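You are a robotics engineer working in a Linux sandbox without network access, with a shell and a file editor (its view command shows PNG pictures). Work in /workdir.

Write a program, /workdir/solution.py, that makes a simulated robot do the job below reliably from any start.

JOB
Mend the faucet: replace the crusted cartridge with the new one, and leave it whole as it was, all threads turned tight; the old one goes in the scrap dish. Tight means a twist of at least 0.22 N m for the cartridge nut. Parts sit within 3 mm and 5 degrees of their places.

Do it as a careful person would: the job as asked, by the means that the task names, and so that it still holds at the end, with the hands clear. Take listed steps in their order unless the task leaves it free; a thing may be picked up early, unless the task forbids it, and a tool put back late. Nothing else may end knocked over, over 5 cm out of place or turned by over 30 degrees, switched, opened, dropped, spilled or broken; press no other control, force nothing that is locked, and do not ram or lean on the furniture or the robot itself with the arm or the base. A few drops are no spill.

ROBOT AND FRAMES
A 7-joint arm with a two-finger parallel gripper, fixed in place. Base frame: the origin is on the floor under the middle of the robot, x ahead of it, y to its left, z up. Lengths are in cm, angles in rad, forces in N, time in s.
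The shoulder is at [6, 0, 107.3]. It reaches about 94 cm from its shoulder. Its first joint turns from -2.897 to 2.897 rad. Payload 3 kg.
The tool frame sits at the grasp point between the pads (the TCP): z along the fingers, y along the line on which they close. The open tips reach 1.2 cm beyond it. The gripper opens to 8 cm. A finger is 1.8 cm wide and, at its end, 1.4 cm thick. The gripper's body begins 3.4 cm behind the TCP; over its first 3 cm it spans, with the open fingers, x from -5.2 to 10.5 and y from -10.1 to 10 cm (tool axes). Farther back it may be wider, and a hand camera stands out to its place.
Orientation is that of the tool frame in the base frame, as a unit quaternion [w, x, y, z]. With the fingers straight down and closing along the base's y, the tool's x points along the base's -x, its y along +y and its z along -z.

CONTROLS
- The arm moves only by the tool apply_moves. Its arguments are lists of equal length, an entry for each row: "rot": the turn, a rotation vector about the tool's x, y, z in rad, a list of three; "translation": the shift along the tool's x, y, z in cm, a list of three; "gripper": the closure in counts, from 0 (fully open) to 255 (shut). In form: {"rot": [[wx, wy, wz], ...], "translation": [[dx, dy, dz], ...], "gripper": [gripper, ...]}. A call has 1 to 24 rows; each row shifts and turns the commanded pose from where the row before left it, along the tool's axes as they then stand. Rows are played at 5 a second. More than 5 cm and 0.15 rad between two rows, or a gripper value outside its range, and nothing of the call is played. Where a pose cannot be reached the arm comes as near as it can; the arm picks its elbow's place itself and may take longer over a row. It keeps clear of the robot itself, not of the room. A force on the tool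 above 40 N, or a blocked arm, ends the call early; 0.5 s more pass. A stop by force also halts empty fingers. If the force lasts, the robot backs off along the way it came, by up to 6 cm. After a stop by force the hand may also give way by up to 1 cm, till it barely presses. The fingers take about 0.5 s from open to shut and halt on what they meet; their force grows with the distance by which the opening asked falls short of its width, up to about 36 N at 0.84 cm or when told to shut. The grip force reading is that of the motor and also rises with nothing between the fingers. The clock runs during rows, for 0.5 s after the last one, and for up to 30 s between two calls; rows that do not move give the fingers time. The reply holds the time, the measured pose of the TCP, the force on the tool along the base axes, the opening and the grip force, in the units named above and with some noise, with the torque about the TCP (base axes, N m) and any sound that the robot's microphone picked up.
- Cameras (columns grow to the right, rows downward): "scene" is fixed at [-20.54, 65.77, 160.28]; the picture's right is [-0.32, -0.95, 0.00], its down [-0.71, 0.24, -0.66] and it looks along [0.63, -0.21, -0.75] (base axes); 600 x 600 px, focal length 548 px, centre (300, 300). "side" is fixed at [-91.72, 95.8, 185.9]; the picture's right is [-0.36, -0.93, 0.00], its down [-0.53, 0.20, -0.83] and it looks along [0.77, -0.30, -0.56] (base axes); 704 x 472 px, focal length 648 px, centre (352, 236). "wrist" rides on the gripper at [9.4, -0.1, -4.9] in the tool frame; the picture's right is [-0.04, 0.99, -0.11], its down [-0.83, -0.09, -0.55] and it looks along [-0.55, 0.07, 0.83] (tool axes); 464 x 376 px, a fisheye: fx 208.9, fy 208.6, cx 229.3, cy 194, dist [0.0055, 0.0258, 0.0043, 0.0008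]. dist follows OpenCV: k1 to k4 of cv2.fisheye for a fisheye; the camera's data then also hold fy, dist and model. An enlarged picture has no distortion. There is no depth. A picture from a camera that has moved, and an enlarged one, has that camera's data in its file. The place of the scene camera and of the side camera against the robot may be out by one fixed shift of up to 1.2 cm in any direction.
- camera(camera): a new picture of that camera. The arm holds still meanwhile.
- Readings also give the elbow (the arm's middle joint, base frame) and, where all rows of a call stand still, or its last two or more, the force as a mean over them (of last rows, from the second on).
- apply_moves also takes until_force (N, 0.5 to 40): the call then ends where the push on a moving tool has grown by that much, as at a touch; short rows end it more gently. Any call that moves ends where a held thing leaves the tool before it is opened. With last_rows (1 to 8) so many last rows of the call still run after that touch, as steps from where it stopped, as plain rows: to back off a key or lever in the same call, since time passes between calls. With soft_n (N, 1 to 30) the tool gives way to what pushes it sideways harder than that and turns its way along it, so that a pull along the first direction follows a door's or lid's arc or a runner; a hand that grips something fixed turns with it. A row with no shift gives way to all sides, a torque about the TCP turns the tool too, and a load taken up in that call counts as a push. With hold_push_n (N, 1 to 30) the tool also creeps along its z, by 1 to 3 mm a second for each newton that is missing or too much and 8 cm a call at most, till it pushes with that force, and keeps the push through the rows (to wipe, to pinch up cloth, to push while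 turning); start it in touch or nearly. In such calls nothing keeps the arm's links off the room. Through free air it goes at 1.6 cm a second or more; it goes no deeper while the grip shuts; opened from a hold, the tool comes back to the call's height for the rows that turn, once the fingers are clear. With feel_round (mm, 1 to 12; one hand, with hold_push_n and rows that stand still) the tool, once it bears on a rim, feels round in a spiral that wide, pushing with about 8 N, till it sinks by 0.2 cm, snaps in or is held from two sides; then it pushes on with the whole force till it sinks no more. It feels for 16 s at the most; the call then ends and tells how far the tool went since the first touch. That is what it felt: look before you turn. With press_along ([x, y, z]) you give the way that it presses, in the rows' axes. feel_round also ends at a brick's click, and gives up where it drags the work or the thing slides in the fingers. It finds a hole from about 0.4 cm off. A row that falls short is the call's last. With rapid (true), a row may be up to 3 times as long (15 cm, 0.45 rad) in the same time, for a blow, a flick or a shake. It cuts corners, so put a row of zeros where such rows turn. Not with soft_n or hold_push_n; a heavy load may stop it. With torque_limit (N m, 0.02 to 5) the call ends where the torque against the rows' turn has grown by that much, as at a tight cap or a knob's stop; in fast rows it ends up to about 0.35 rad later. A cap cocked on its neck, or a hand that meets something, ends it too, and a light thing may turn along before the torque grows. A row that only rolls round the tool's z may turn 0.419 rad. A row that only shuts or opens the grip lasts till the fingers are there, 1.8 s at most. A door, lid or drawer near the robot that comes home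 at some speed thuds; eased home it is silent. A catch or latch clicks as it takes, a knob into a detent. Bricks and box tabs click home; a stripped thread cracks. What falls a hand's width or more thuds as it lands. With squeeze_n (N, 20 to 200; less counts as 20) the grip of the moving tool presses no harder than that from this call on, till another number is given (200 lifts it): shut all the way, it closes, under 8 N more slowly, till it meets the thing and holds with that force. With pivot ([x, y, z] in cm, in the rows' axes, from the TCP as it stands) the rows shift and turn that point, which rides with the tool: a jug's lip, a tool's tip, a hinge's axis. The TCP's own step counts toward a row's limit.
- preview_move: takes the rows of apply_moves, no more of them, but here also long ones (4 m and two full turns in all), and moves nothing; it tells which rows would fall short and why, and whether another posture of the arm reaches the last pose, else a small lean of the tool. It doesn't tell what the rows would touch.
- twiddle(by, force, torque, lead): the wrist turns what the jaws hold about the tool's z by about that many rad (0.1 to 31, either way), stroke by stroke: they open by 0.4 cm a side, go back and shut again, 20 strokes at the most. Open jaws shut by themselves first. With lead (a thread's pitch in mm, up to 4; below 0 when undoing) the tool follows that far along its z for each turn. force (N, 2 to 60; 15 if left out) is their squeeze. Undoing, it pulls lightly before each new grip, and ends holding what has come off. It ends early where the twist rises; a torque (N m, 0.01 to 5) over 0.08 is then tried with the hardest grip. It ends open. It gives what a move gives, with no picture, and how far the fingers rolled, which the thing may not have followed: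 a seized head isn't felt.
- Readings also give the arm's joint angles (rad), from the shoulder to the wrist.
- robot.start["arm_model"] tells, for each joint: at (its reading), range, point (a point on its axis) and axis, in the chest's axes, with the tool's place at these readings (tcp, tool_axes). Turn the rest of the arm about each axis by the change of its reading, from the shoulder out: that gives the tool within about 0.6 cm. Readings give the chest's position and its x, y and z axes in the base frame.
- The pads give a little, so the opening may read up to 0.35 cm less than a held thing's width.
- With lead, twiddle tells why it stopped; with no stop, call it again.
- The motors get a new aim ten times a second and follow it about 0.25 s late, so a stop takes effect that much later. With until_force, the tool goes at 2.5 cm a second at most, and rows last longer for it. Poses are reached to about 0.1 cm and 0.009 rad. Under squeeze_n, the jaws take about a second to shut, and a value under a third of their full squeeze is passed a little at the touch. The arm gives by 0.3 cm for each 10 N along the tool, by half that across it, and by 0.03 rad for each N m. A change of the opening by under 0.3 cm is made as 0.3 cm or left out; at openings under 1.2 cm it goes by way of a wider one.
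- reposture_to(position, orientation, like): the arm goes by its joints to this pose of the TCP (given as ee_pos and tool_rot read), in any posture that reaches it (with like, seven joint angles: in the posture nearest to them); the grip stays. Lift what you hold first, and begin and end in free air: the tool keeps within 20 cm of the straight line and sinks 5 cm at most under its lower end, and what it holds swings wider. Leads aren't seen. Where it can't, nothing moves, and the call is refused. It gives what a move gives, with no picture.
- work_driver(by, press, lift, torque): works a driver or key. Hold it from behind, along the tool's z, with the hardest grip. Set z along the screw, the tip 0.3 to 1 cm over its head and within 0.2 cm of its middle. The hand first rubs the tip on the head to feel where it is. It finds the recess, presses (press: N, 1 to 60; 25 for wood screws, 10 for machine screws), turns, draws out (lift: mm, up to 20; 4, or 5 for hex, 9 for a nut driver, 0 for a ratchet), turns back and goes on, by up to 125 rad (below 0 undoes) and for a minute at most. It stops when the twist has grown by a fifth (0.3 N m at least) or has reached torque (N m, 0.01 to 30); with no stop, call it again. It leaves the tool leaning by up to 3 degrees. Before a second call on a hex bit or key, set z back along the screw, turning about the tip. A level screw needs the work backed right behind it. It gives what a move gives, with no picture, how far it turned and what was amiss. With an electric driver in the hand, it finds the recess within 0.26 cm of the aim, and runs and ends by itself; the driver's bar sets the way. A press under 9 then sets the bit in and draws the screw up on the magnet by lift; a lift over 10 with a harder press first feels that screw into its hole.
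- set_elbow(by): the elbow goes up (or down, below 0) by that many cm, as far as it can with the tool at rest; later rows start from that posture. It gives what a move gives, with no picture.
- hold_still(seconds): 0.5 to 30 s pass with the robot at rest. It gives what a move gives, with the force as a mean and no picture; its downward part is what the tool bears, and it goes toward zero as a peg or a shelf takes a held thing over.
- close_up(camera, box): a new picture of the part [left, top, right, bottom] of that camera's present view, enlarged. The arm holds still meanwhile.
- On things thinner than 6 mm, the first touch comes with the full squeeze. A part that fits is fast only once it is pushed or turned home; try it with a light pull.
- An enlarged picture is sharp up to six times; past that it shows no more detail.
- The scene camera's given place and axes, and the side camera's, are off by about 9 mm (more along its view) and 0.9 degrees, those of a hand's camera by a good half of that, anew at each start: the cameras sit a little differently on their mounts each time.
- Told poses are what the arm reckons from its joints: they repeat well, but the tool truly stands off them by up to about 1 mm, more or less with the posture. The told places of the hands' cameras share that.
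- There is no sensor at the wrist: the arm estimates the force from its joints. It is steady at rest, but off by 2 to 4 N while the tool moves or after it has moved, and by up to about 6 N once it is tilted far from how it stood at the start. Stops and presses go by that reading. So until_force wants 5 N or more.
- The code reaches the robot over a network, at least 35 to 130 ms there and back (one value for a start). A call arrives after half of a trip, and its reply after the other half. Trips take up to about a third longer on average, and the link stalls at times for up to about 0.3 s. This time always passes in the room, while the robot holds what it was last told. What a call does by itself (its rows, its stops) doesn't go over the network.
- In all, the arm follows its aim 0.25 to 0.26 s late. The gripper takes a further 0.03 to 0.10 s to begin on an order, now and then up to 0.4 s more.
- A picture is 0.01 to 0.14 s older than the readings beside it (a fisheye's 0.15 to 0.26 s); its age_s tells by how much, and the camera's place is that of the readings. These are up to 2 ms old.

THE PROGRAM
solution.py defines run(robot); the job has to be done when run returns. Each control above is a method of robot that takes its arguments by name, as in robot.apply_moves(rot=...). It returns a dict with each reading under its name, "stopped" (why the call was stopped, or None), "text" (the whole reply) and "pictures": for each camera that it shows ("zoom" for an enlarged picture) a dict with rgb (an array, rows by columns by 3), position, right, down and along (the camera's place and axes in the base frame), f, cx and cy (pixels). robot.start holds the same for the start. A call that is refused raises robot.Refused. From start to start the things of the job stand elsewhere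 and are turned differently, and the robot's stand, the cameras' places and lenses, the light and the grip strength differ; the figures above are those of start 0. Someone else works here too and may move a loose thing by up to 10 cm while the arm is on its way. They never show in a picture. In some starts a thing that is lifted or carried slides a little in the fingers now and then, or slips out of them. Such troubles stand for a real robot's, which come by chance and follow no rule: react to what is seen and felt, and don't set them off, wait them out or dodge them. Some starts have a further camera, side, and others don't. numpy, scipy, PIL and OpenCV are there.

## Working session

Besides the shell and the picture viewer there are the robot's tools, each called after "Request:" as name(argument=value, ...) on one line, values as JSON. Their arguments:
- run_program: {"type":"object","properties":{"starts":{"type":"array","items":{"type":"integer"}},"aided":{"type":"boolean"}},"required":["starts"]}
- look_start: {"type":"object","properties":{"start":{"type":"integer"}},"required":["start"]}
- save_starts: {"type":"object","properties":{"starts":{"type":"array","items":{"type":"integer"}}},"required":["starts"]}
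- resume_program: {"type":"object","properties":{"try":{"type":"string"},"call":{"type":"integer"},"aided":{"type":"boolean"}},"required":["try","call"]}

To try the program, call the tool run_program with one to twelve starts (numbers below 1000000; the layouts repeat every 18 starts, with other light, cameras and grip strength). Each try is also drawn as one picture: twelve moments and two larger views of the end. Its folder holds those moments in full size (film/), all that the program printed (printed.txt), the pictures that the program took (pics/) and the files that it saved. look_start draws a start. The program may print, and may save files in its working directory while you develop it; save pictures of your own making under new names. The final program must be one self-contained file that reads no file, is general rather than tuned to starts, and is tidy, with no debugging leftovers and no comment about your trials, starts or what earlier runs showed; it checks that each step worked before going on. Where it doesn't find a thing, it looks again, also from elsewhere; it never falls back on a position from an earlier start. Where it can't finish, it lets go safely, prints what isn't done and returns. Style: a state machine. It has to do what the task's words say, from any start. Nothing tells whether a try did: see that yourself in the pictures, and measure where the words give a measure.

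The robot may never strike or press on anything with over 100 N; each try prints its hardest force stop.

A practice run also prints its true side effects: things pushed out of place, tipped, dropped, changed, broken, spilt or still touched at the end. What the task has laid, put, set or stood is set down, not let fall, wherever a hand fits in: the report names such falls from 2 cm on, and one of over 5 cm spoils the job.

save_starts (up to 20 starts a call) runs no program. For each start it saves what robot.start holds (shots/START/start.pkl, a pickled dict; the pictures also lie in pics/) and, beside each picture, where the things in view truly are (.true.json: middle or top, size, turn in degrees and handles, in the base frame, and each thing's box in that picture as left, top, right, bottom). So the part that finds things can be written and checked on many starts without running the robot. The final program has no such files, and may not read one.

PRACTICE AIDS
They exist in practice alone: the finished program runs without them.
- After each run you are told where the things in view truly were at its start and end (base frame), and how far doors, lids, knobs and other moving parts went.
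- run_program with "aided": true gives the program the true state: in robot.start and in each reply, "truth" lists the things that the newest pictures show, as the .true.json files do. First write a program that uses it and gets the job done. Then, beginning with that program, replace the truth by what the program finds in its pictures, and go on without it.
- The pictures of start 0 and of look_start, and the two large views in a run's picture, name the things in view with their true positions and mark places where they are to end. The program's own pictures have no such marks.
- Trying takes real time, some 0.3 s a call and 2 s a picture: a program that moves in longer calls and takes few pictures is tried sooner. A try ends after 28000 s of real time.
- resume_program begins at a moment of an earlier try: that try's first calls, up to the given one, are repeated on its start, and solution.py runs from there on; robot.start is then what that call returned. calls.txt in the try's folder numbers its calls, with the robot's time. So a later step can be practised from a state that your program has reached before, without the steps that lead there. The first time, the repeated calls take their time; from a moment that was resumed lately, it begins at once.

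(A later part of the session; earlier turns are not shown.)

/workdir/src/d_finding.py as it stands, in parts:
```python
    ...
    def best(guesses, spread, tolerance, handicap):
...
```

Request:
run_program(starts=[112,113,114,115,116,117,118,119,120,121,122,123], aided=true)

```text
start 112: the program ran to its end; ended at 629 s after 291 calls; force stops 0; side effects: none; picture: runs/044_start112/film.png
truly, at the start (base frame, cm): new cartridge middle [9.5, 64.8, 76.5], turned 90.0 degrees; faucet shroud middle [20.8, 52.5, 81.3], turned -36.0 degrees; faucet lever middle [23.6, 50.5, 84.5], turned -36.0 degrees; faucet scrap top [33.2, 29.5, 73.7], turned -47.0 degrees; scrap dish middle [33.2, 29.5, 74.7], turned -47.0 degrees; leaflet middle [41.5, 63.3, 86.6], turned -19.0 degrees
truly, at the end (base frame, cm): new cartridge middle [20.7, 52.4, 81.8], turned -36.0 degrees; faucet shroud middle [20.8, 52.5, 81.3], turned -36.0 degrees; faucet lever middle [23.6, 50.5, 84.5], turned -35.0 degrees; crusted cartridge middle [33.0, 29.5, 76.9], turned 10.0 degrees; faucet scrap top [33.2, 29.5, 73.7], turned -47.0 degrees; leaflet middle [41.5, 63.3, 86.6], turned -19.0 degrees; scrap dish middle [33.2, 29.5, 74.7], turned -47.0 degrees
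The faucet is mended.
calls 291 pics 47 real 498

start 113: the program ran to its end; ended at 875 s after 394 calls; force stops 0; side effects: none; picture: runs/044_start113/film.png
truly, at the start (base frame, cm): new cartridge middle [14.8, 79.1, 77.9], turned -84.0 degrees; faucet shroud middle [37.1, 64.0, 82.8], turned -51.0 degrees; faucet lever middle [39.4, 61.2, 86.1], turned -51.0 degrees; faucet scrap top [50.2, 39.8, 74.9], turned 0.0 degrees; scrap dish middle [50.2, 39.8, 76.0], turned 0.0 degrees
truly, at the end (base frame, cm): new cartridge middle [37.1, 63.9, 83.3], turned -50.0 degrees; faucet shroud middle [37.1, 64.0, 82.8], turned -55.0 degrees; faucet lever middle [39.4, 61.2, 86.1], turned -51.0 degrees; crusted cartridge middle [50.4, 39.9, 78.3], turned -10.0 degrees; faucet scrap top [50.2, 39.8, 74.9], turned 0.0 degrees; leaflet middle [61.6, 67.5, 88.6], turned -44.0 degrees; scrap dish middle [50.2, 39.8, 76.0], turned 0.0 degrees
park (lever): it slipped out of the fingers
park (cartridge nut): it slipped out of the fingers
The faucet is mended.
calls 394 pics 71 real 652

start 114: the program ran to its end; ended at 760 s after 373 calls; force stops 0; side effects: none; picture: runs/044_start114/film.png
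truly, at the start (base frame, cm): new cartridge middle [14.5, 71.7, 77.5], turned 7.0 degrees; faucet shroud middle [26.6, 61.0, 82.4], turned -37.0 degrees; faucet lever middle [29.4, 58.9, 85.7], turned -37.0 degrees; faucet scrap top [39.8, 35.2, 74.6], turned -49.0 degrees; scrap dish middle [39.8, 35.2, 75.7], turned -49.0 degrees
truly, at the end (base frame, cm): new cartridge middle [26.5, 60.9, 82.9], turned -37.0 degrees; faucet shroud middle [26.6, 61.0, 82.4], turned -37.0 degrees; faucet lever middle [29.4, 58.9, 85.7], turned -37.0 degrees; crusted cartridge middle [40.0, 35.4, 77.9], turned 10.0 degrees; faucet scrap top [39.8, 35.2, 74.6], turned -49.0 degrees; leaflet middle [41.5, 77.3, 87.3], turned -39.0 degrees; scrap dish middle [39.8, 35.2, 75.7], turned -49.0 degrees
release (lever): it is not where it was
seek (lever): it clings to a finger
release (lever): it is not where it was
The faucet is mended.
calls 373 pics 62 real 583

start 115: the program ran to its end; ended at 1167 s after 406 calls; force stops 0; side effects: none; picture: runs/044_start115/film.png
truly, at the start (base frame, cm): new cartridge middle [10.5, 51.1, 76.6], turned 115.0 degrees; faucet shroud middle [26.0, 54.0, 81.4], turned -49.0 degrees; faucet lever middle [28.3, 51.4, 84.6], turned -49.0 degrees; faucet scrap top [45.2, 33.5, 73.8], turned -93.0 degrees
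truly, at the end (base frame, cm): new cartridge middle [25.8, 53.9, 81.9], turned -49.0 degrees; faucet shroud middle [26.0, 54.0, 81.4], turned -49.0 degrees; faucet lever middle [28.3, 51.4, 84.6], turned -49.0 degrees; crusted cartridge middle [45.2, 33.6, 77.0], turned -10.0 degrees; faucet scrap top [45.2, 33.5, 73.8], turned -93.0 degrees; leaflet middle [38.1, 76.4, 86.4], turned -55.0 degrees; scrap dish middle [45.2, 33.5, 74.9], turned -93.0 degrees
unscrew (cartridge nut): it doesn't come off its thread
unscrew (cartridge nut): it doesn't come off its thread
unscrew (cartridge nut): the hand has wandered off the thread's axis
The faucet is mended.
calls 406 pics 65 real 799

start 116: the program ran to its end; ended at 846 s after 467 calls; force stops 0; side effects: faucet worn was dropped, not set down; picture: runs/044_start116/film.png
truly, at the start (base frame, cm): new cartridge middle [5.2, 69.3, 76.4], turned 158.0 degrees; faucet shroud middle [37.3, 60.7, 81.1], turned -2.0 degrees; faucet lever middle [40.8, 60.6, 84.4], turned -2.0 degrees; faucet scrap top [63.6, 49.1, 73.6], turned 4.0 degrees; leaflet middle [40.5, 81.0, 86.7], turned -1.0 degrees
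truly, at the end (base frame, cm): new cartridge middle [5.2, 69.3, 76.4], turned 158.0 degrees; cartridge nut middle [47.4, 48.2, 74.3], turned -125.0 degrees; faucet shroud middle [5.0, 55.7, 74.9], turned 59.0 degrees; faucet lever middle [18.1, 56.3, 74.5], turned 120.0 degrees; crusted cartridge middle [49.3, 51.7, 74.8], turned -85.0 degrees; faucet scrap top [63.6, 49.1, 73.6], turned 4.0 degrees; leaflet middle [40.5, 81.0, 86.7], turned -1.0 degrees; scrap dish middle [63.6, 49.1, 74.6], turned 4.0 degrees
scrap (crusted cartridge): it slipped out of the fingers
drag (crusted cartridge): there is no room to move it
drag (crusted cartridge): there is no room to move it
drag (crusted cartridge): there is no room to move it
drag (crusted cartridge): there is no room to move it
drag (crusted cartridge): there is no room to move it
drag (crusted cartridge): there is no room to move it
drag (crusted cartridge): there is no room to move it
drag (crusted cartridge): there is no room to move it
drag (crusted cartridge): there is no room to move it
drag (crusted cartridge): there is no room to move it
drag (crusted cartridge): there is no room to move it
drag (crusted cartridge): there is no room to move it
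Not done: the crusted cartridge is not put in the scrap dish.
Not done: the new cartridge is not fitted.
Not done: the cartridge nut is not fitted.
Not done: the shroud is not fitted.
Not done: the lever is not fitted.
calls 467 pics 95 real 641

start 117: the program ran to its end; ended at 559 s after 318 calls; force stops 0; side effects: faucet shroud on the floor; picture: runs/044_start117/film.png
truly, at the start (base frame, cm): new cartridge middle [24.9, 79.1, 77.5], turned -1.0 degrees; faucet shroud middle [34.7, 62.3, 82.5], turned -41.0 degrees; faucet lever middle [37.4, 59.9, 85.8], turned -41.0 degrees; faucet scrap top [63.8, 50.0, 74.5], turned -72.0 degrees
truly, at the end (base frame, cm): new cartridge middle [24.9, 79.1, 77.5], turned -1.0 degrees; cartridge nut middle [34.7, 62.3, 82.6], turned 110.0 degrees; faucet shroud middle [34.0, -267.2, 2.9], turned 71.0 degrees; faucet lever middle [16.6, 64.1, 75.5], turned -60.0 degrees; crusted cartridge middle [34.6, 62.2, 83.1], turned -41.0 degrees; faucet scrap top [64.1, 50.6, 74.5], turned -71.0 degrees; scrap dish middle [64.1, 50.6, 75.6], turned -71.0 degrees
park (shroud): it slipped out of the fingers
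park (shroud): it slipped out of the fingers
Not done: the shroud is not taken off.
Not done: the cartridge nut is not taken off.
Not done: the crusted cartridge is not put in the scrap dish.
Not done: the new cartridge is not fitted.
Not done: the cartridge nut is not fitted.
Not done: the shroud is not fitted.
Not done: the lever is not fitted.
calls 318 pics 67 real 405

start 118: the program ran to its end; ended at 621 s after 319 calls; force stops 0; side effects: none; picture: runs/044_start118/film.png
truly, at the start (base frame, cm): new cartridge middle [34.4, 43.1, 76.3], turned -30.0 degrees; faucet shroud middle [38.4, 50.8, 81.0], turned -49.0 degrees; faucet lever middle [40.7, 48.2, 84.2], turned -49.0 degrees; faucet scrap top [55.0, 17.7, 73.5], turned -30.0 degrees; scrap dish middle [55.0, 17.7, 74.6], turned -30.0 degrees
truly, at the end (base frame, cm): new cartridge middle [38.3, 50.7, 81.6], turned -49.0 degrees; faucet shroud middle [38.4, 50.8, 81.0], turned -49.0 degrees; faucet lever middle [40.7, 48.2, 84.2], turned -49.0 degrees; crusted cartridge middle [55.0, 17.7, 76.7], turned -30.0 degrees; faucet scrap top [55.0, 17.7, 73.5], turned -30.0 degrees; leaflet middle [63.8, 73.9, 86.3], turned -54.0 degrees
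approach (cartridge nut): it is not where it was
The faucet is mended.
calls 319 pics 54 real 447

start 119: the program ran to its end; ended at 678 s after 307 calls; force stops 0; side effects: none; picture: runs/044_start119/film.png
truly, at the start (base frame, cm): new cartridge middle [44.5, 75.4, 78.0], turned 2.0 degrees; faucet shroud middle [61.6, 36.8, 82.7], turned -76.0 degrees; faucet lever middle [62.4, 33.4, 85.9], turned -76.0 degrees; faucet scrap top [57.8, 6.1, 75.3], turned -57.0 degrees
truly, at the end (base frame, cm): new cartridge middle [61.4, 36.7, 83.2], turned -75.0 degrees; faucet shroud middle [61.6, 36.8, 82.7], turned -76.0 degrees; faucet lever middle [62.4, 33.4, 85.9], turned -76.0 degrees; crusted cartridge middle [58.1, 6.2, 78.4], turned -30.0 degrees; faucet scrap top [57.8, 6.1, 75.3], turned -57.0 degrees; leaflet middle [98.0, 39.6, 87.4], turned -72.0 degrees; scrap dish middle [57.8, 6.1, 76.4], turned -57.0 degrees
The faucet is mended.
calls 307 pics 52 real 536

start 120: the program ran to its end; ended at 690 s after 316 calls; force stops 1, the hardest at 40 N; side effects: none; picture: runs/044_start120/film.png
truly, at the start (base frame, cm): new cartridge middle [9.1, 58.3, 78.1], turned 6.0 degrees; faucet shroud middle [34.1, 54.3, 82.9], turned -45.0 degrees; faucet lever middle [36.6, 51.8, 86.2], turned -45.0 degrees; faucet scrap top [57.4, 32.4, 75.2], turned -59.0 degrees
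truly, at the end (base frame, cm): new cartridge middle [34.1, 54.2, 83.4], turned -45.0 degrees; faucet shroud middle [34.1, 54.3, 82.9], turned -41.0 degrees; faucet lever middle [36.7, 51.8, 86.2], turned -45.0 degrees; crusted cartridge middle [57.2, 32.3, 78.5], turned -10.0 degrees; faucet scrap top [57.4, 32.4, 75.2], turned -59.0 degrees; leaflet middle [47.9, 73.8, 88.4], turned -58.0 degrees; scrap dish middle [57.4, 32.4, 76.3], turned -59.0 degrees
approach (cartridge nut): it is not where it was
The faucet is mended.
calls 316 pics 54 real 521

start 121: the program ran to its end; ended at 639 s after 281 calls; force stops 0; side effects: none; picture: runs/044_start121/film.png
truly, at the start (base frame, cm): new cartridge middle [4.2, 51.7, 77.0], turned 100.0 degrees; faucet shroud middle [16.5, 59.7, 81.9], turned -32.0 degrees; faucet lever middle [19.5, 57.8, 85.2], turned -32.0 degrees; faucet scrap top [26.9, 39.5, 74.2], turned -46.0 degrees; scrap dish middle [26.9, 39.5, 75.2], turned -46.0 degrees; leaflet middle [34.8, 71.9, 87.4], turned -25.0 degrees
truly, at the end (base frame, cm): new cartridge middle [16.5, 59.5, 82.4], turned -32.0 degrees; faucet shroud middle [16.5, 59.7, 81.9], turned -33.0 degrees; faucet lever middle [19.5, 57.8, 85.2], turned -32.0 degrees; crusted cartridge middle [26.9, 39.9, 77.4], turned 10.0 degrees; faucet scrap top [26.9, 39.5, 74.2], turned -46.0 degrees; leaflet middle [34.8, 71.9, 87.4], turned -25.0 degrees; scrap dish middle [26.9, 39.5, 75.2], turned -46.0 degrees
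The faucet is mended.
calls 281 pics 47 real 471

start 122: the program ran to its end; ended at 1014 s after 509 calls; force stops 0; side effects: none; picture: runs/044_start122/film.png
truly, at the start (base frame, cm): new cartridge middle [59.1, 72.5, 77.4], turned -70.0 degrees; faucet shroud middle [58.1, 33.6, 82.2], turned -82.0 degrees; faucet lever middle [58.6, 30.0, 85.6], turned -82.0 degrees; faucet scrap top [57.1, 7.2, 74.4], turned -106.0 degrees
truly, at the end (base frame, cm): new cartridge middle [58.0, 33.5, 82.8], turned -82.0 degrees; faucet shroud middle [58.1, 33.6, 82.2], turned -80.0 degrees; faucet lever middle [58.6, 30.0, 85.6], turned -82.0 degrees; crusted cartridge middle [57.0, 7.2, 77.7], turned -30.0 degrees; faucet scrap top [57.1, 7.2, 74.4], turned -106.0 degrees; leaflet middle [85.5, 45.3, 87.6], turned -69.0 degrees; scrap dish middle [57.1, 7.2, 75.5], turned -106.0 degrees
approach (new cartridge): it is not where it was
park (new cartridge): it slipped out of the fingers
grip (new cartridge): the fingers didn't close on it
park (new cartridge): it slipped out of the fingers
insert (new cartridge): it slipped out of the fingers
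The faucet is mended.
calls 509 pics 93 real 705

start 123: the program ran to its end; ended at 697 s after 314 calls; force stops 1, the hardest at 40 N; side effects: none; picture: runs/044_start123/film.png
truly, at the start (base frame, cm): new cartridge middle [13.6, 77.6, 76.4], turned -156.0 degrees; faucet shroud middle [26.0, 63.5, 81.1], turned -30.0 degrees; faucet lever middle [29.0, 61.8, 84.3], turned -30.0 degrees; faucet scrap top [56.7, 38.5, 73.6], turned -66.0 degrees
truly, at the end (base frame, cm): new cartridge middle [25.9, 63.4, 81.6], turned -29.0 degrees; faucet shroud middle [26.0, 63.5, 81.1], turned -30.0 degrees; faucet lever middle [29.0, 61.8, 84.3], turned -30.0 degrees; crusted cartridge middle [56.6, 38.5, 76.8], turned -10.0 degrees; faucet scrap top [56.7, 38.5, 73.6], turned -66.0 degrees; leaflet middle [44.2, 86.5, 86.8], turned -12.0 degrees
The faucet is mended.
calls 314 pics 50 real 533
```

```bash
cd /workdir && cat > dev/v.sh <<'E'
#!/bin/sh
# v.sh RUN FROM_REGEX NLINES [all]
awk "/$2/{f=1} f" /workdir/runs/$1/log.txt | { if [ -z "$4" ]; then grep -v "^      "; else cat; fi; } | grep -v "search<best.*b=0.[0-4]" | sed -e 's/j7=.*cy=[-0-9.None]*//; s/apply_m t=//; s/ n=[0-9]* [0-9.]*s / /; s/^ *//; s/search<//' | cut -c1-135 | head -$3
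E
chmod +x dev/v.sh; dev/v.sh 044_start116 "^SCRAP" 14 all | head -6;  dev/v.sh 044_start116 "^SEEK" 8; echo; dev/v.sh 044_start117 "^PARK.*shroud" 5 all;  dev/v.sh 044_start117 "^SEEK.*shroud" 22; grep -B4 Dropped runs/044_start117/log.txt | tail -5 | cut -c1-110
```

```text
SCRAP n=128 crusted cartridge (37.36,60.84,81.80) y-2.7 t1.3 TRUE (37.30,60.60,81.8) y-3.0 t0
129 268.6 n=2  p=[37.34, 60.62, 89.79] F=[0.0, 0.1, -0.9] gap=0.8    
130 271.9 n=15  p=[59.65, 50.83, 89.74] F=[0.0, 1.1, -0.5] gap=0.0    stopped in row 13: the held thing left the tool; the commanded po
!! Dropped('it slipped out of the fingers')
SEEK n=130 crusted cartridge (59.72,50.93,83.75) y-9.4 t0.5 TRUE (49.30,51.70,73.1) y-85.0 t90
131 273.8 n=7  p=[59.61, 50.83, 94.68] F=[0.3, 0.2, -1.5] gap=0.0    
SEEK n=130 crusted cartridge (59.72,50.93,83.75) y-9.4 t0.5 TRUE (49.30,51.70,73.1) y-85.0 t90
best pic29 b=0.72 (52.49,52.11,74.92) y-85.4 t90.3 TRUE (49.30,51.70,73.1) y-85.0 t90
best pic29 b=0.64 (52.49,52.11,74.91) y94.6 t90.3 TRUE (49.30,51.70,73.1) y-85.0 t90
best pic29 b=0.72 (52.48,52.11,74.92) y-85.4 t90.3 TRUE (49.30,51.70,73.1) y-85.0 t90
best pic29 b=0.73 (52.49,52.12,74.94) y-91.9 t90.5 TRUE (49.30,51.70,73.1) y-85.0 t90
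VERIFY n=159 crusted cartridge (52.49,52.11,74.92) y-85.4 t90.3 TRUE (49.30,51.70,73.1) y-85.0 t90
APPROACH n=159 crusted cartridge (52.49,52.11,74.92) y-85.4 t90.3 TRUE (49.30,51.70,73.1) y-85.0 t90
DRAG n=159 crusted cartridge (52.49,52.11,74.92) y-85.4 t90.3 TRUE (49.30,51.70,73.1) y-85.0 t90

PARK n=72 shroud (34.65,62.28,87.47) y-41.0 t0.2 TRUE (34.70,62.30,87.4) y-41.0 t0
73 119.8 n=2  p=[34.64, 62.25, 92.7] F=[1.0, -0.8, 0.7] gap=5.58    
74 123.4 n=13  p=[44.58, 39.78, 92.8] F=[0.9, 0.1, 2.2] gap=0.0  thud  stopped in row 13: the held thing left the tool; the commanded p
!! Dropped('it slipped out of the fingers')
SEEK n=74 shroud (44.60,39.79,89.55) y-19.7 t0.4 TRUE (56.30,37.70,74.4) y-168.0 t160
SEEK n=74 shroud (44.60,39.79,89.55) y-19.7 t0.4 TRUE (56.30,37.70,74.4) y-168.0 t160
best pic21 b=0.66 (58.04,37.50,74.19) y5.2 t0.2 TRUE (56.30,37.70,74.4) y-168.0 t160
best pic21 b=0.81 (58.04,37.51,77.72) y3.0 t179.6 TRUE (56.30,37.70,74.4) y-168.0 t160
VERIFY n=103 shroud (58.04,37.51,77.72) y3.0 t179.6 TRUE (56.30,37.70,74.4) y-168.0 t160
APPROACH n=103 shroud (58.04,37.51,77.72) y3.0 t179.6 TRUE (56.30,37.70,74.4) y-168.0 t160
confirm pic22 b=0.86 (58.07,37.48,77.72) y3.0 t179.6 TRUE (56.30,37.70,74.4) y-168.0 t160
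confirm pic23 b=0.82 (58.07,37.49,77.72) y3.0 t179.6 TRUE (56.30,37.70,74.4) y-168.0 t160
GRIP n=112 shroud (58.07,37.49,77.72) y3.0 t179.6 TRUE (56.30,37.70,74.4) y-168.0 t160
LIFT n=114 shroud (58.07,37.49,77.72) y3.0 t179.6 TRUE (58.10,37.50,74.1) y-169.0 t180
inspect_grip pic24 b=0.73 (58.03,37.51,79.72) y3.0 t179.6 TRUE (58.10,37.50,76.1) y-169.0 t180
inspect_grip pic24 b=0.76 (58.05,37.50,79.69) y3.0 t179.3 TRUE (58.10,37.50,76.1) y-169.0 t180
PARK n=117 shroud (58.03,37.51,79.72) y3.0 t179.6 TRUE (58.10,37.50,76.1) y-169.0 t180
!! Dropped('it slipped out of the fingers')
SEEK n=119 shroud (56.53,34.23,86.02) y23.8 t128.0 TRUE (75.80,37.60,74.0) y173.0 t90
GIVE_UP n=317 shroud None TRUE (34.00,-267.20,-1.1) y71.0 t90
WITHDRAW n=317 shroud None TRUE (34.00,-267.20,-1.1) y71.0 t90
    search<inspect_grip pic24 b=0.76 (58.05,37.50,79.69) y3.0 t179.3 n=16 0.3s TRUE (58.10,37.50,76.1) y-169.0
PARK n=117 shroud (58.03,37.51,79.72) y3.0 t179.6 TRUE (58.10,37.50,76.1) y-169.0 t180
      118 apply_m t=198.0 n=5  p=[58.04, 37.52, 84.99] F=[2.9, 0.7, -0.7] gap=5.47 j7=0.731 j3=0.033 cy=-1.0  
      119 apply_m t=200.7 n=21  p=[57.57, 34.91, 85.08] F=[0.9, -1.1, 0.0] gap=0.0 j7=-0.255 j3=0.093 cy=-1.0 
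  !! Dropped('it slipped out of the fingers')
```

View /workdir/runs/044_start117/film.png

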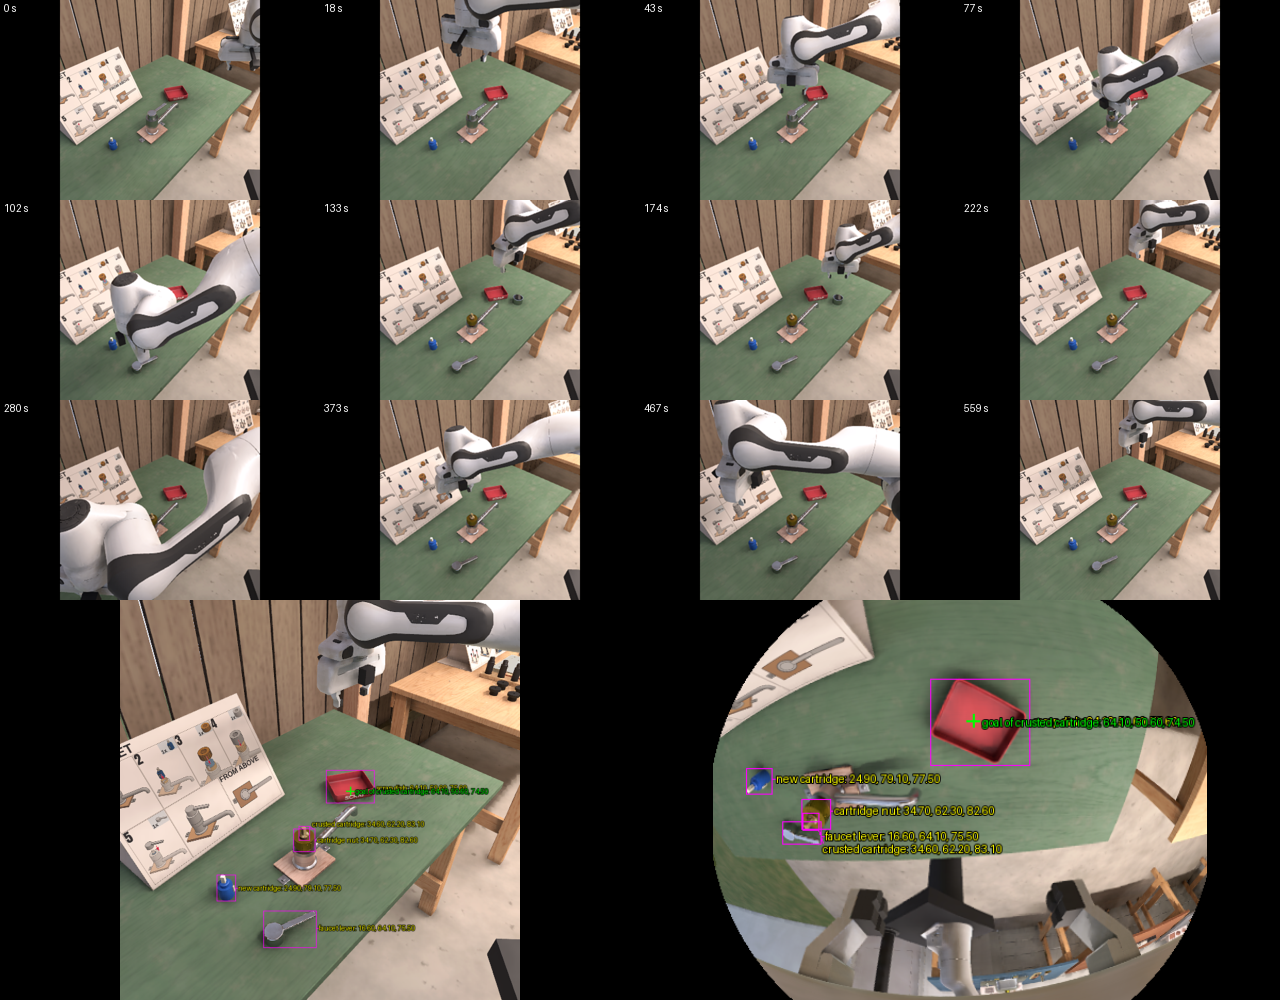

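```bash
cd /workdir && wc -l src/*.py && cat src/a_geometry.py src/b_shapes.py
```

```text
  245 src/a_geometry.py
   84 src/b_shapes.py
  281 src/c_vision.py
  131 src/d_finding.py
  209 src/e_arm.py
  268 src/f_bench.py
  557 src/g_job.py
 1775 total
import copy
import math
from dataclasses import dataclass
from enum import Enum, auto
from functools import cached_property, lru_cache
from itertools import chain
from operator import itemgetter

import cv2
import numpy as np
from scipy import ndimage
from scipy.optimize import least_squares
from scipy.spatial.transform import Rotation

# ---------------------------------------------------------------- geometry
# Lengths are in cm and angles in rad. A pose is a 4 x 4 matrix, or a stack of them.

UP = np.array([0.0, 0.0, 1.0])
first = itemgetter(0)


def unit(v):
    return v / (np.linalg.norm(v, axis=-1, keepdims=True) + 1e-12)


def wrap(angle):
    return (angle + math.pi) % (2 * math.pi) - math.pi


def pose(place=(0, 0, 0), turn=(0, 0, 0)):
    """The pose (or poses) with this place and this rotation vector."""
    place, turn = np.broadcast_arrays(np.asarray(place, float), np.asarray(turn, float))
    out = np.zeros(place.shape[:-1] + (4, 4))
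    axes = Rotation.from_rotvec(turn.reshape(-1, 3).copy()).as_matrix()
    out[..., :3, :3] = axes.reshape(place.shape[:-1] + (3, 3))
    out[..., :3, 3] = place
    out[..., 3, 3] = 1
    return out


def inverse(frame):
    return np.linalg.inv(frame)


def placed(frame, points):
    """Points given in a frame, as seen from outside that frame."""
    return points @ np.swapaxes(frame[..., :3, :3], -1, -2) + frame[..., None, :3, 3]


def raised(frame, height):
    return pose(height * UP) @ frame


def turn_between(a, b):
    """The shortest rotation vector that takes direction a to direction b."""
    axis = np.cross(a, b)
    return unit(axis) * math.atan2(np.linalg.norm(axis), np.dot(a, b))


def heading(frame):
    return math.atan2(frame[1, 0], frame[0, 0])


def tilt(frame):
    return math.acos(np.clip(frame[2, 2], -1, 1))


def level(angle):
    return np.array([math.cos(angle), math.sin(angle), 0.0])


def flat_distance(a, b):
    return np.linalg.norm(np.asarray(a)[..., :2] - np.asarray(b)[..., :2], axis=-1)


def disc(middle, radius, step):
    """A level grid of points round a middle."""
    line = np.arange(-round(radius / step), round(radius / step) + 1) * step
    x, y = (v.ravel() for v in np.meshgrid(line, line))
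    keep = np.hypot(x, y) <= radius + 1e-6
    return np.c_[x[keep], y[keep], np.zeros(keep.sum())] + middle


class Solid:
    """A box, or a cylinder along its own z, given by its frame and half sizes."""

    def __init__(self, frame, half, is_round, rounding=0.0):
        self.frame, self.half = frame, np.asarray(half, float)
        self.is_round, self.rounding = is_round, rounding
        self.inward = inverse(frame)

    def distance(self, points):
        p = np.abs(placed(self.inward, points))
        if self.is_round:
            over = np.stack([np.hypot(p[..., 0], p[..., 1]), p[..., 2]], -1) - self.half[1:]
        else:
            over = p - self.half
        return np.linalg.norm(np.maximum(over, 0), axis=-1) + np.minimum(over.max(-1), 0)

    def hides(self, points, eye, margin):
        """Which lines from the points to the eye pass through the solid, grown by margin."""
        half = self.half + margin - 0.35 * self.rounding
        p = placed(self.inward, points)
        d = placed(self.inward, eye[None]) - p + 1e-9
        ends = np.stack([(-half - p) / d, (half - p) / d])
        enter, leave = ends.min(0), ends.max(0)
        if self.is_round:
            a = (d[:, :2] ** 2).sum(1)
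            b = (p[:, :2] * d[:, :2]).sum(1)
            root = np.sqrt(np.maximum(b * b - a * ((p[:, :2] ** 2).sum(1) - half[0] ** 2), 0))
            enter[:, :2] = ((-b - root) / a)[:, None]
            leave[:, :2] = ((-b + root) / a)[:, None]
        return np.maximum(enter.max(1), 0) < np.minimum(leave.min(1), 1)


class Shape:
    """A thing as a set of solids, with marks along the edges that a camera may see.

    A mark holds its point, the edge's direction, the normals of the two faces that meet
    there (zero along the flank of a cylinder) and the radius to which the edge is rounded.
    """

    def __init__(self, spacing, chrome=False):
        self.spacing, self.chrome = spacing, chrome
        self.solids = []
        self.marks = np.zeros((0, 13))

    def _mark(self, frame, points, along, face_a, face_b, rounding):
        vectors = [np.broadcast_to(v, points.shape) @ frame[:3, :3].T
                   for v in (along, face_a, face_b)]
        rows = np.hstack([placed(frame, points), *vectors, np.full((len(points), 1), rounding)])
        self.marks = np.vstack([self.marks, rows])

    def _spread(self, length):
        count = max(1, round(length / self.spacing))
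        return (np.arange(count) + 0.5) / count - 0.5

    def rim(self, radius, z, facing=1, outward=1, rounding=0.0):
        angles = 2 * math.pi * self._spread(2 * math.pi * radius)
        radial = np.c_[np.cos(angles), np.sin(angles), 0 * angles]
        points = radial * (radius - rounding) + UP * (z - facing * rounding)
        self._mark(pose(), points, np.cross(UP, radial), facing * UP, outward * radial, rounding)
        return self

    def rod(self, radius, start, end, rounding=0.0, marked=True):
        start, end = np.asarray(start, float), np.asarray(end, float)
        length = np.linalg.norm(end - start)
        frame = pose((start + end) / 2, turn_between(UP, end - start))
        self.solids.append(Solid(frame, (radius, radius, length / 2), True, rounding))
        for side in (UP, -UP) if marked else ():
            points = np.outer(self._spread(length) * (length - 2 * rounding), UP)
            self._mark(frame, points, side, 0.0, 0.0, radius)
        return self

    def drum(self, radius, foot, top, rounding=0.0):
        self.rod(radius, foot * UP, top * UP, rounding)
        return self.rim(radius, top, rounding=rounding).rim(radius, foot, facing=-1)

    def block(self, middle, size, turn=(0, 0, 0), rounding=0.0, marked=True):
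        frame, half, axes = pose(middle, turn), np.asarray(size) / 2, np.eye(3)
        self.solids.append(Solid(frame, half, False, rounding))
        core = half - rounding
        for i, j, k in ((0, 1, 2), (1, 2, 0), (2, 0, 1)) if marked else ():
            for a in (axes[j], -axes[j]):
                for b in (axes[k], -axes[k]):
                    points = (np.outer(2 * self._spread(size[i]), axes[i]) + a + b) * core
                    self._mark(frame, points, axes[i], a, b, rounding)
        return self

    def add(self, other, frame=None, scale=1.0):
        """Take in another shape, scaled and then placed."""
        frame = pose() if frame is None else frame
        for s in other.solids:
            own = s.frame.copy()
            own[:3, 3] *= scale
            self.solids.append(Solid(frame @ own, s.half * scale, s.is_round, s.rounding * scale))
        m = other.marks
        self._mark(frame, m[:, :3] * scale, m[:, 3:6], m[:, 6:9], m[:, 9:12], m[:, 12:] * scale)
        return self

    def scaled(self, scale):
        return Shape(self.spacing, self.chrome).add(self, scale=scale)

    def distance(self, points):
        return np.min([s.distance(points) for s in self.solids], axis=0)

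    def hides(self, points, eye, margin=-0.04):
        return np.any([s.hides(points, eye, margin) for s in self.solids], axis=0)

    @cached_property
    def skin(self):
        """Points spread over the solids' surfaces."""
        out = []
        for s in self.solids:
            lines = [np.linspace(-h, h, 2 + int(h)) for h in s.half]
            if s.is_round:
                ring = [s.half[0] * level(a) for a in np.arange(12) * math.pi / 6]
                points = np.array([p + z * UP for p in ring for z in lines[2]])
            else:
                points = np.stack(np.meshgrid(*lines), -1).reshape(-1, 3)
                points = points[(np.abs(points) > s.half - 1e-6).any(1)]
            out.append(placed(s.frame, points))
        return np.vstack(out)

    def outline(self, eyes, every=1):
        """For each eye: the edge points, their directions, normals and weights (0 if unseen)."""
        marks = self.marks[::every]
        point, along, face_a, face_b = (marks[:, i:i + 3] for i in (0, 3, 6, 9))
        rounding = marks[:, 12]
        sight = eyes[..., None, :] - point
        across = sight - (sight * along).sum(-1, keepdims=True) * along
        reach = np.linalg.norm(across, axis=-1) + 1e-9
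        across /= reach[..., None]
        side = np.cross(along, across)
        side *= np.where((side * (face_a + face_b)).sum(-1, keepdims=True) < -1e-9, -1, 1)
        near = np.minimum(rounding / reach, 1)[..., None]
        edge = point + rounding[:, None] * (near * across + np.sqrt(1 - near ** 2) * side)
        a, b = (sight * face_a).sum(-1) > 0, (sight * face_b).sum(-1) > 0
        seen = np.where(face_a.any(1), np.where(rounding > 0, a ^ b, a | b), reach > rounding)
        outward = np.where(rounding[:, None] > 0, side, face_a + face_b)
        return edge, along, outward, seen * reach / np.linalg.norm(sight, axis=-1)


@dataclass(eq=False)
class Thing:
    name: str
    shape: Shape
    frame: np.ndarray = None

    @property
    def place(self):
        return self.frame[:3, 3]

    @property
    def skin(self):
        return placed(self.frame, self.shape.skin)

    def distance(self, points):
        return self.shape.distance(placed(inverse(self.frame), points))

    def hides(self, points, eye, margin):
        inward = inverse(self.frame)
        return self.shape.hides(placed(inward, points), placed(inward, eye[None])[0], margin)


# ------------------------------------------------------------------ shapes
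# Each shape stands on its origin. The spout and the lever point along x, and a cartridge's
# key along -y. The faucet and its parts share one size factor, which is measured.

USUAL_SIZE = 0.97
BOARD_TOP = 0.78
DISH_FLOOR = 0.4
DISH_ROOM = (5.0, 3.8, 3.2)     # how far from the dish's origin a thing in it has its middle
LEAFLET_LEAN = 1.09

BASE = (Shape(0.4)
        .block((0, 0, BOARD_TOP / 2), (12, 10, BOARD_TOP))
        .block((7.06, 0, 0.1), (2.1, 2.25, 0.2)).block((-7.06, 0, 0.1), (2.1, 2.25, 0.2))
        .rod(3.05, BOARD_TOP * UP, 1.32 * UP, marked=False).rim(3.05, 1.32)
        .rod(2.56, 1.4 * UP, 5.3 * UP).rod(2.845, 5.7 * UP, 6.6 * UP)
        .rod(0.95, (2.6, 0, 3.8), (9, 0, 5.45)).rod(0.87, (9, 0, 5.45), (16, 0, 7.3))
        .rod(0.9, (17.4, 0, 4.4), (17.2, 0, 7.7), marked=False))
BODY = Shape(0.4).add(BASE).rim(2.845, 6.6).drum(2.04, 6.6, 8.06)
CARTRIDGE = (Shape(0.25).drum(1.735, 0, 3.78).rod(1.14, 3.78 * UP, 4.63 * UP).rim(1.14, 4.63)
             .block((0, 0, 5.74), (0.89, 0.89, 2.06), rounding=0.07)
             .block((0, -1.85, 2.49), (0.58, 0.42, 1.8), rounding=0.07))
NUT = Shape(0.3).drum(2.465, 0, 2.39).rim(1.22, 2.39, outward=-1).rim(2.1, 0, -1, -1)
SHROUD = (Shape(0.3, chrome=True).drum(2.845, 0, 3.58)
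          .rim(1.33, 3.58, outward=-1).rim(2.65, 0, -1, -1))
LEVER = (Shape(0.3, chrome=True).drum(2.1, 0, 2.78, 0.37)
         .block((5.5, 0, 2.27), (7.9, 1.52, 0.46), rounding=0.15))
LEVER_DROOP = 0.14      # how far the lever's arm slopes down when it lies on its side
DISH = (Shape(0.5).block((0, 0, DISH_FLOOR / 2), (11, 8.4, DISH_FLOOR), marked=False)
        .block((0, 4.62, 1.37), (11, 0.25, 2.74)).block((0, -4.62, 1.37), (11, 0.25, 2.74))
        .block((6.0, 0, 1.37), (0.25, 8.2, 2.74)).block((-6.0, 0, 1.37), (0.25, 8.2, 2.74)))
LEAFLET_FACE = pose(turn=(LEAFLET_LEAN, 0, 0)) @ pose((0, 14.8, 0))
LEAFLET = (Shape(1.0).add(Shape(1.0).block((0, 0, 0), (41.2, 29.6, 0.2)), LEAFLET_FACE)
           .block((0, 9.6, 0.1), (41.2, 19, 0.2), marked=False))


@dataclass(frozen=True)
class Hold:
    """Where a part can be pinched: how high, how wide, and at which turns about its axis."""
    height: float
    width: float
    turns: tuple = tuple(range(0, 360, 10))
    cost: float = 0.0
    flats: bool = False     # whether the pads close on flat faces, which fixes the part's turn


@dataclass(frozen=True)
class Kind:
    shape: Shape
    seat: float         # height of its foot over the bench when it is fitted
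    entry: float        # how far over that it begins to fit closely
    rest: float         # how far over that it may stand until it is pushed or turned home
    is_round: bool
    holds: tuple


CARTRIDGE_KIND = Kind(CARTRIDGE, 5.61, 2.45, 0.3, False, (
    Hold(6.15, 0.89, (0, 90, 180, 270), flats=True),
    Hold(2.7, 3.47, (*range(40, 141, 10), *range(220, 321, 10)), cost=2),
    Hold(6.2, 1.1, cost=6)))
NUT_KIND = Kind(NUT, 7.32, 1.0, 0.6, True, (Hold(2.05, 5.05), Hold(1.2, 5.05, cost=2)))
SHROUD_KIND = Kind(SHROUD, 6.61, 3.1, 0.5, True, (Hold(3.3, 5.69), Hold(1.6, 5.69, cost=2)))
LEVER_KIND = Kind(LEVER, 10.48, 1.9, 0.6, False, (
    Hold(1.65, 4.2, (0, 180)),
    Hold(1.65, 4.2, cost=1),
    Hold(0.7, 4.2, cost=5)))
FAUCET = (Shape(0.4).add(BASE).add(SHROUD, pose(SHROUD_KIND.seat * UP))
          .add(LEVER, pose(LEVER_KIND.seat * UP)))

# The hand, in the tool frame: palm, connector, camera with its stalk, and wrist.
PALM = Shape(1.0).block((0, 0, -4.9), (4.4, 20.2, 3.0)).block((0, 0, -8.4), (6.2, 20.2, 4.0))
HAND = (Shape(1.0).add(PALM).block((-4.0, 0, -8.7), (2.4, 9.0, 5.4))
        .block((10.3, 0, -6.3), (2.8, 3.0, 2.8), (0, -0.58, 0))
        .rod(0.7, (10.3, 0, -7.0), (3.0, 0, -11.5)).rod(5.5, -30 * UP, -11 * UP))


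@lru_cache(maxsize=None)
def fingers(gap):
    shape = Shape(1.0)
    for side in (1, -1):
        shape.block((0, side * (gap / 2 + 0.7), 0.15), (1.8, 1.4, 2.1))
        shape.block((0, side * (gap / 2 + 1.7), -2.1), (2.0, 2.0, 2.6))
    return shape
```

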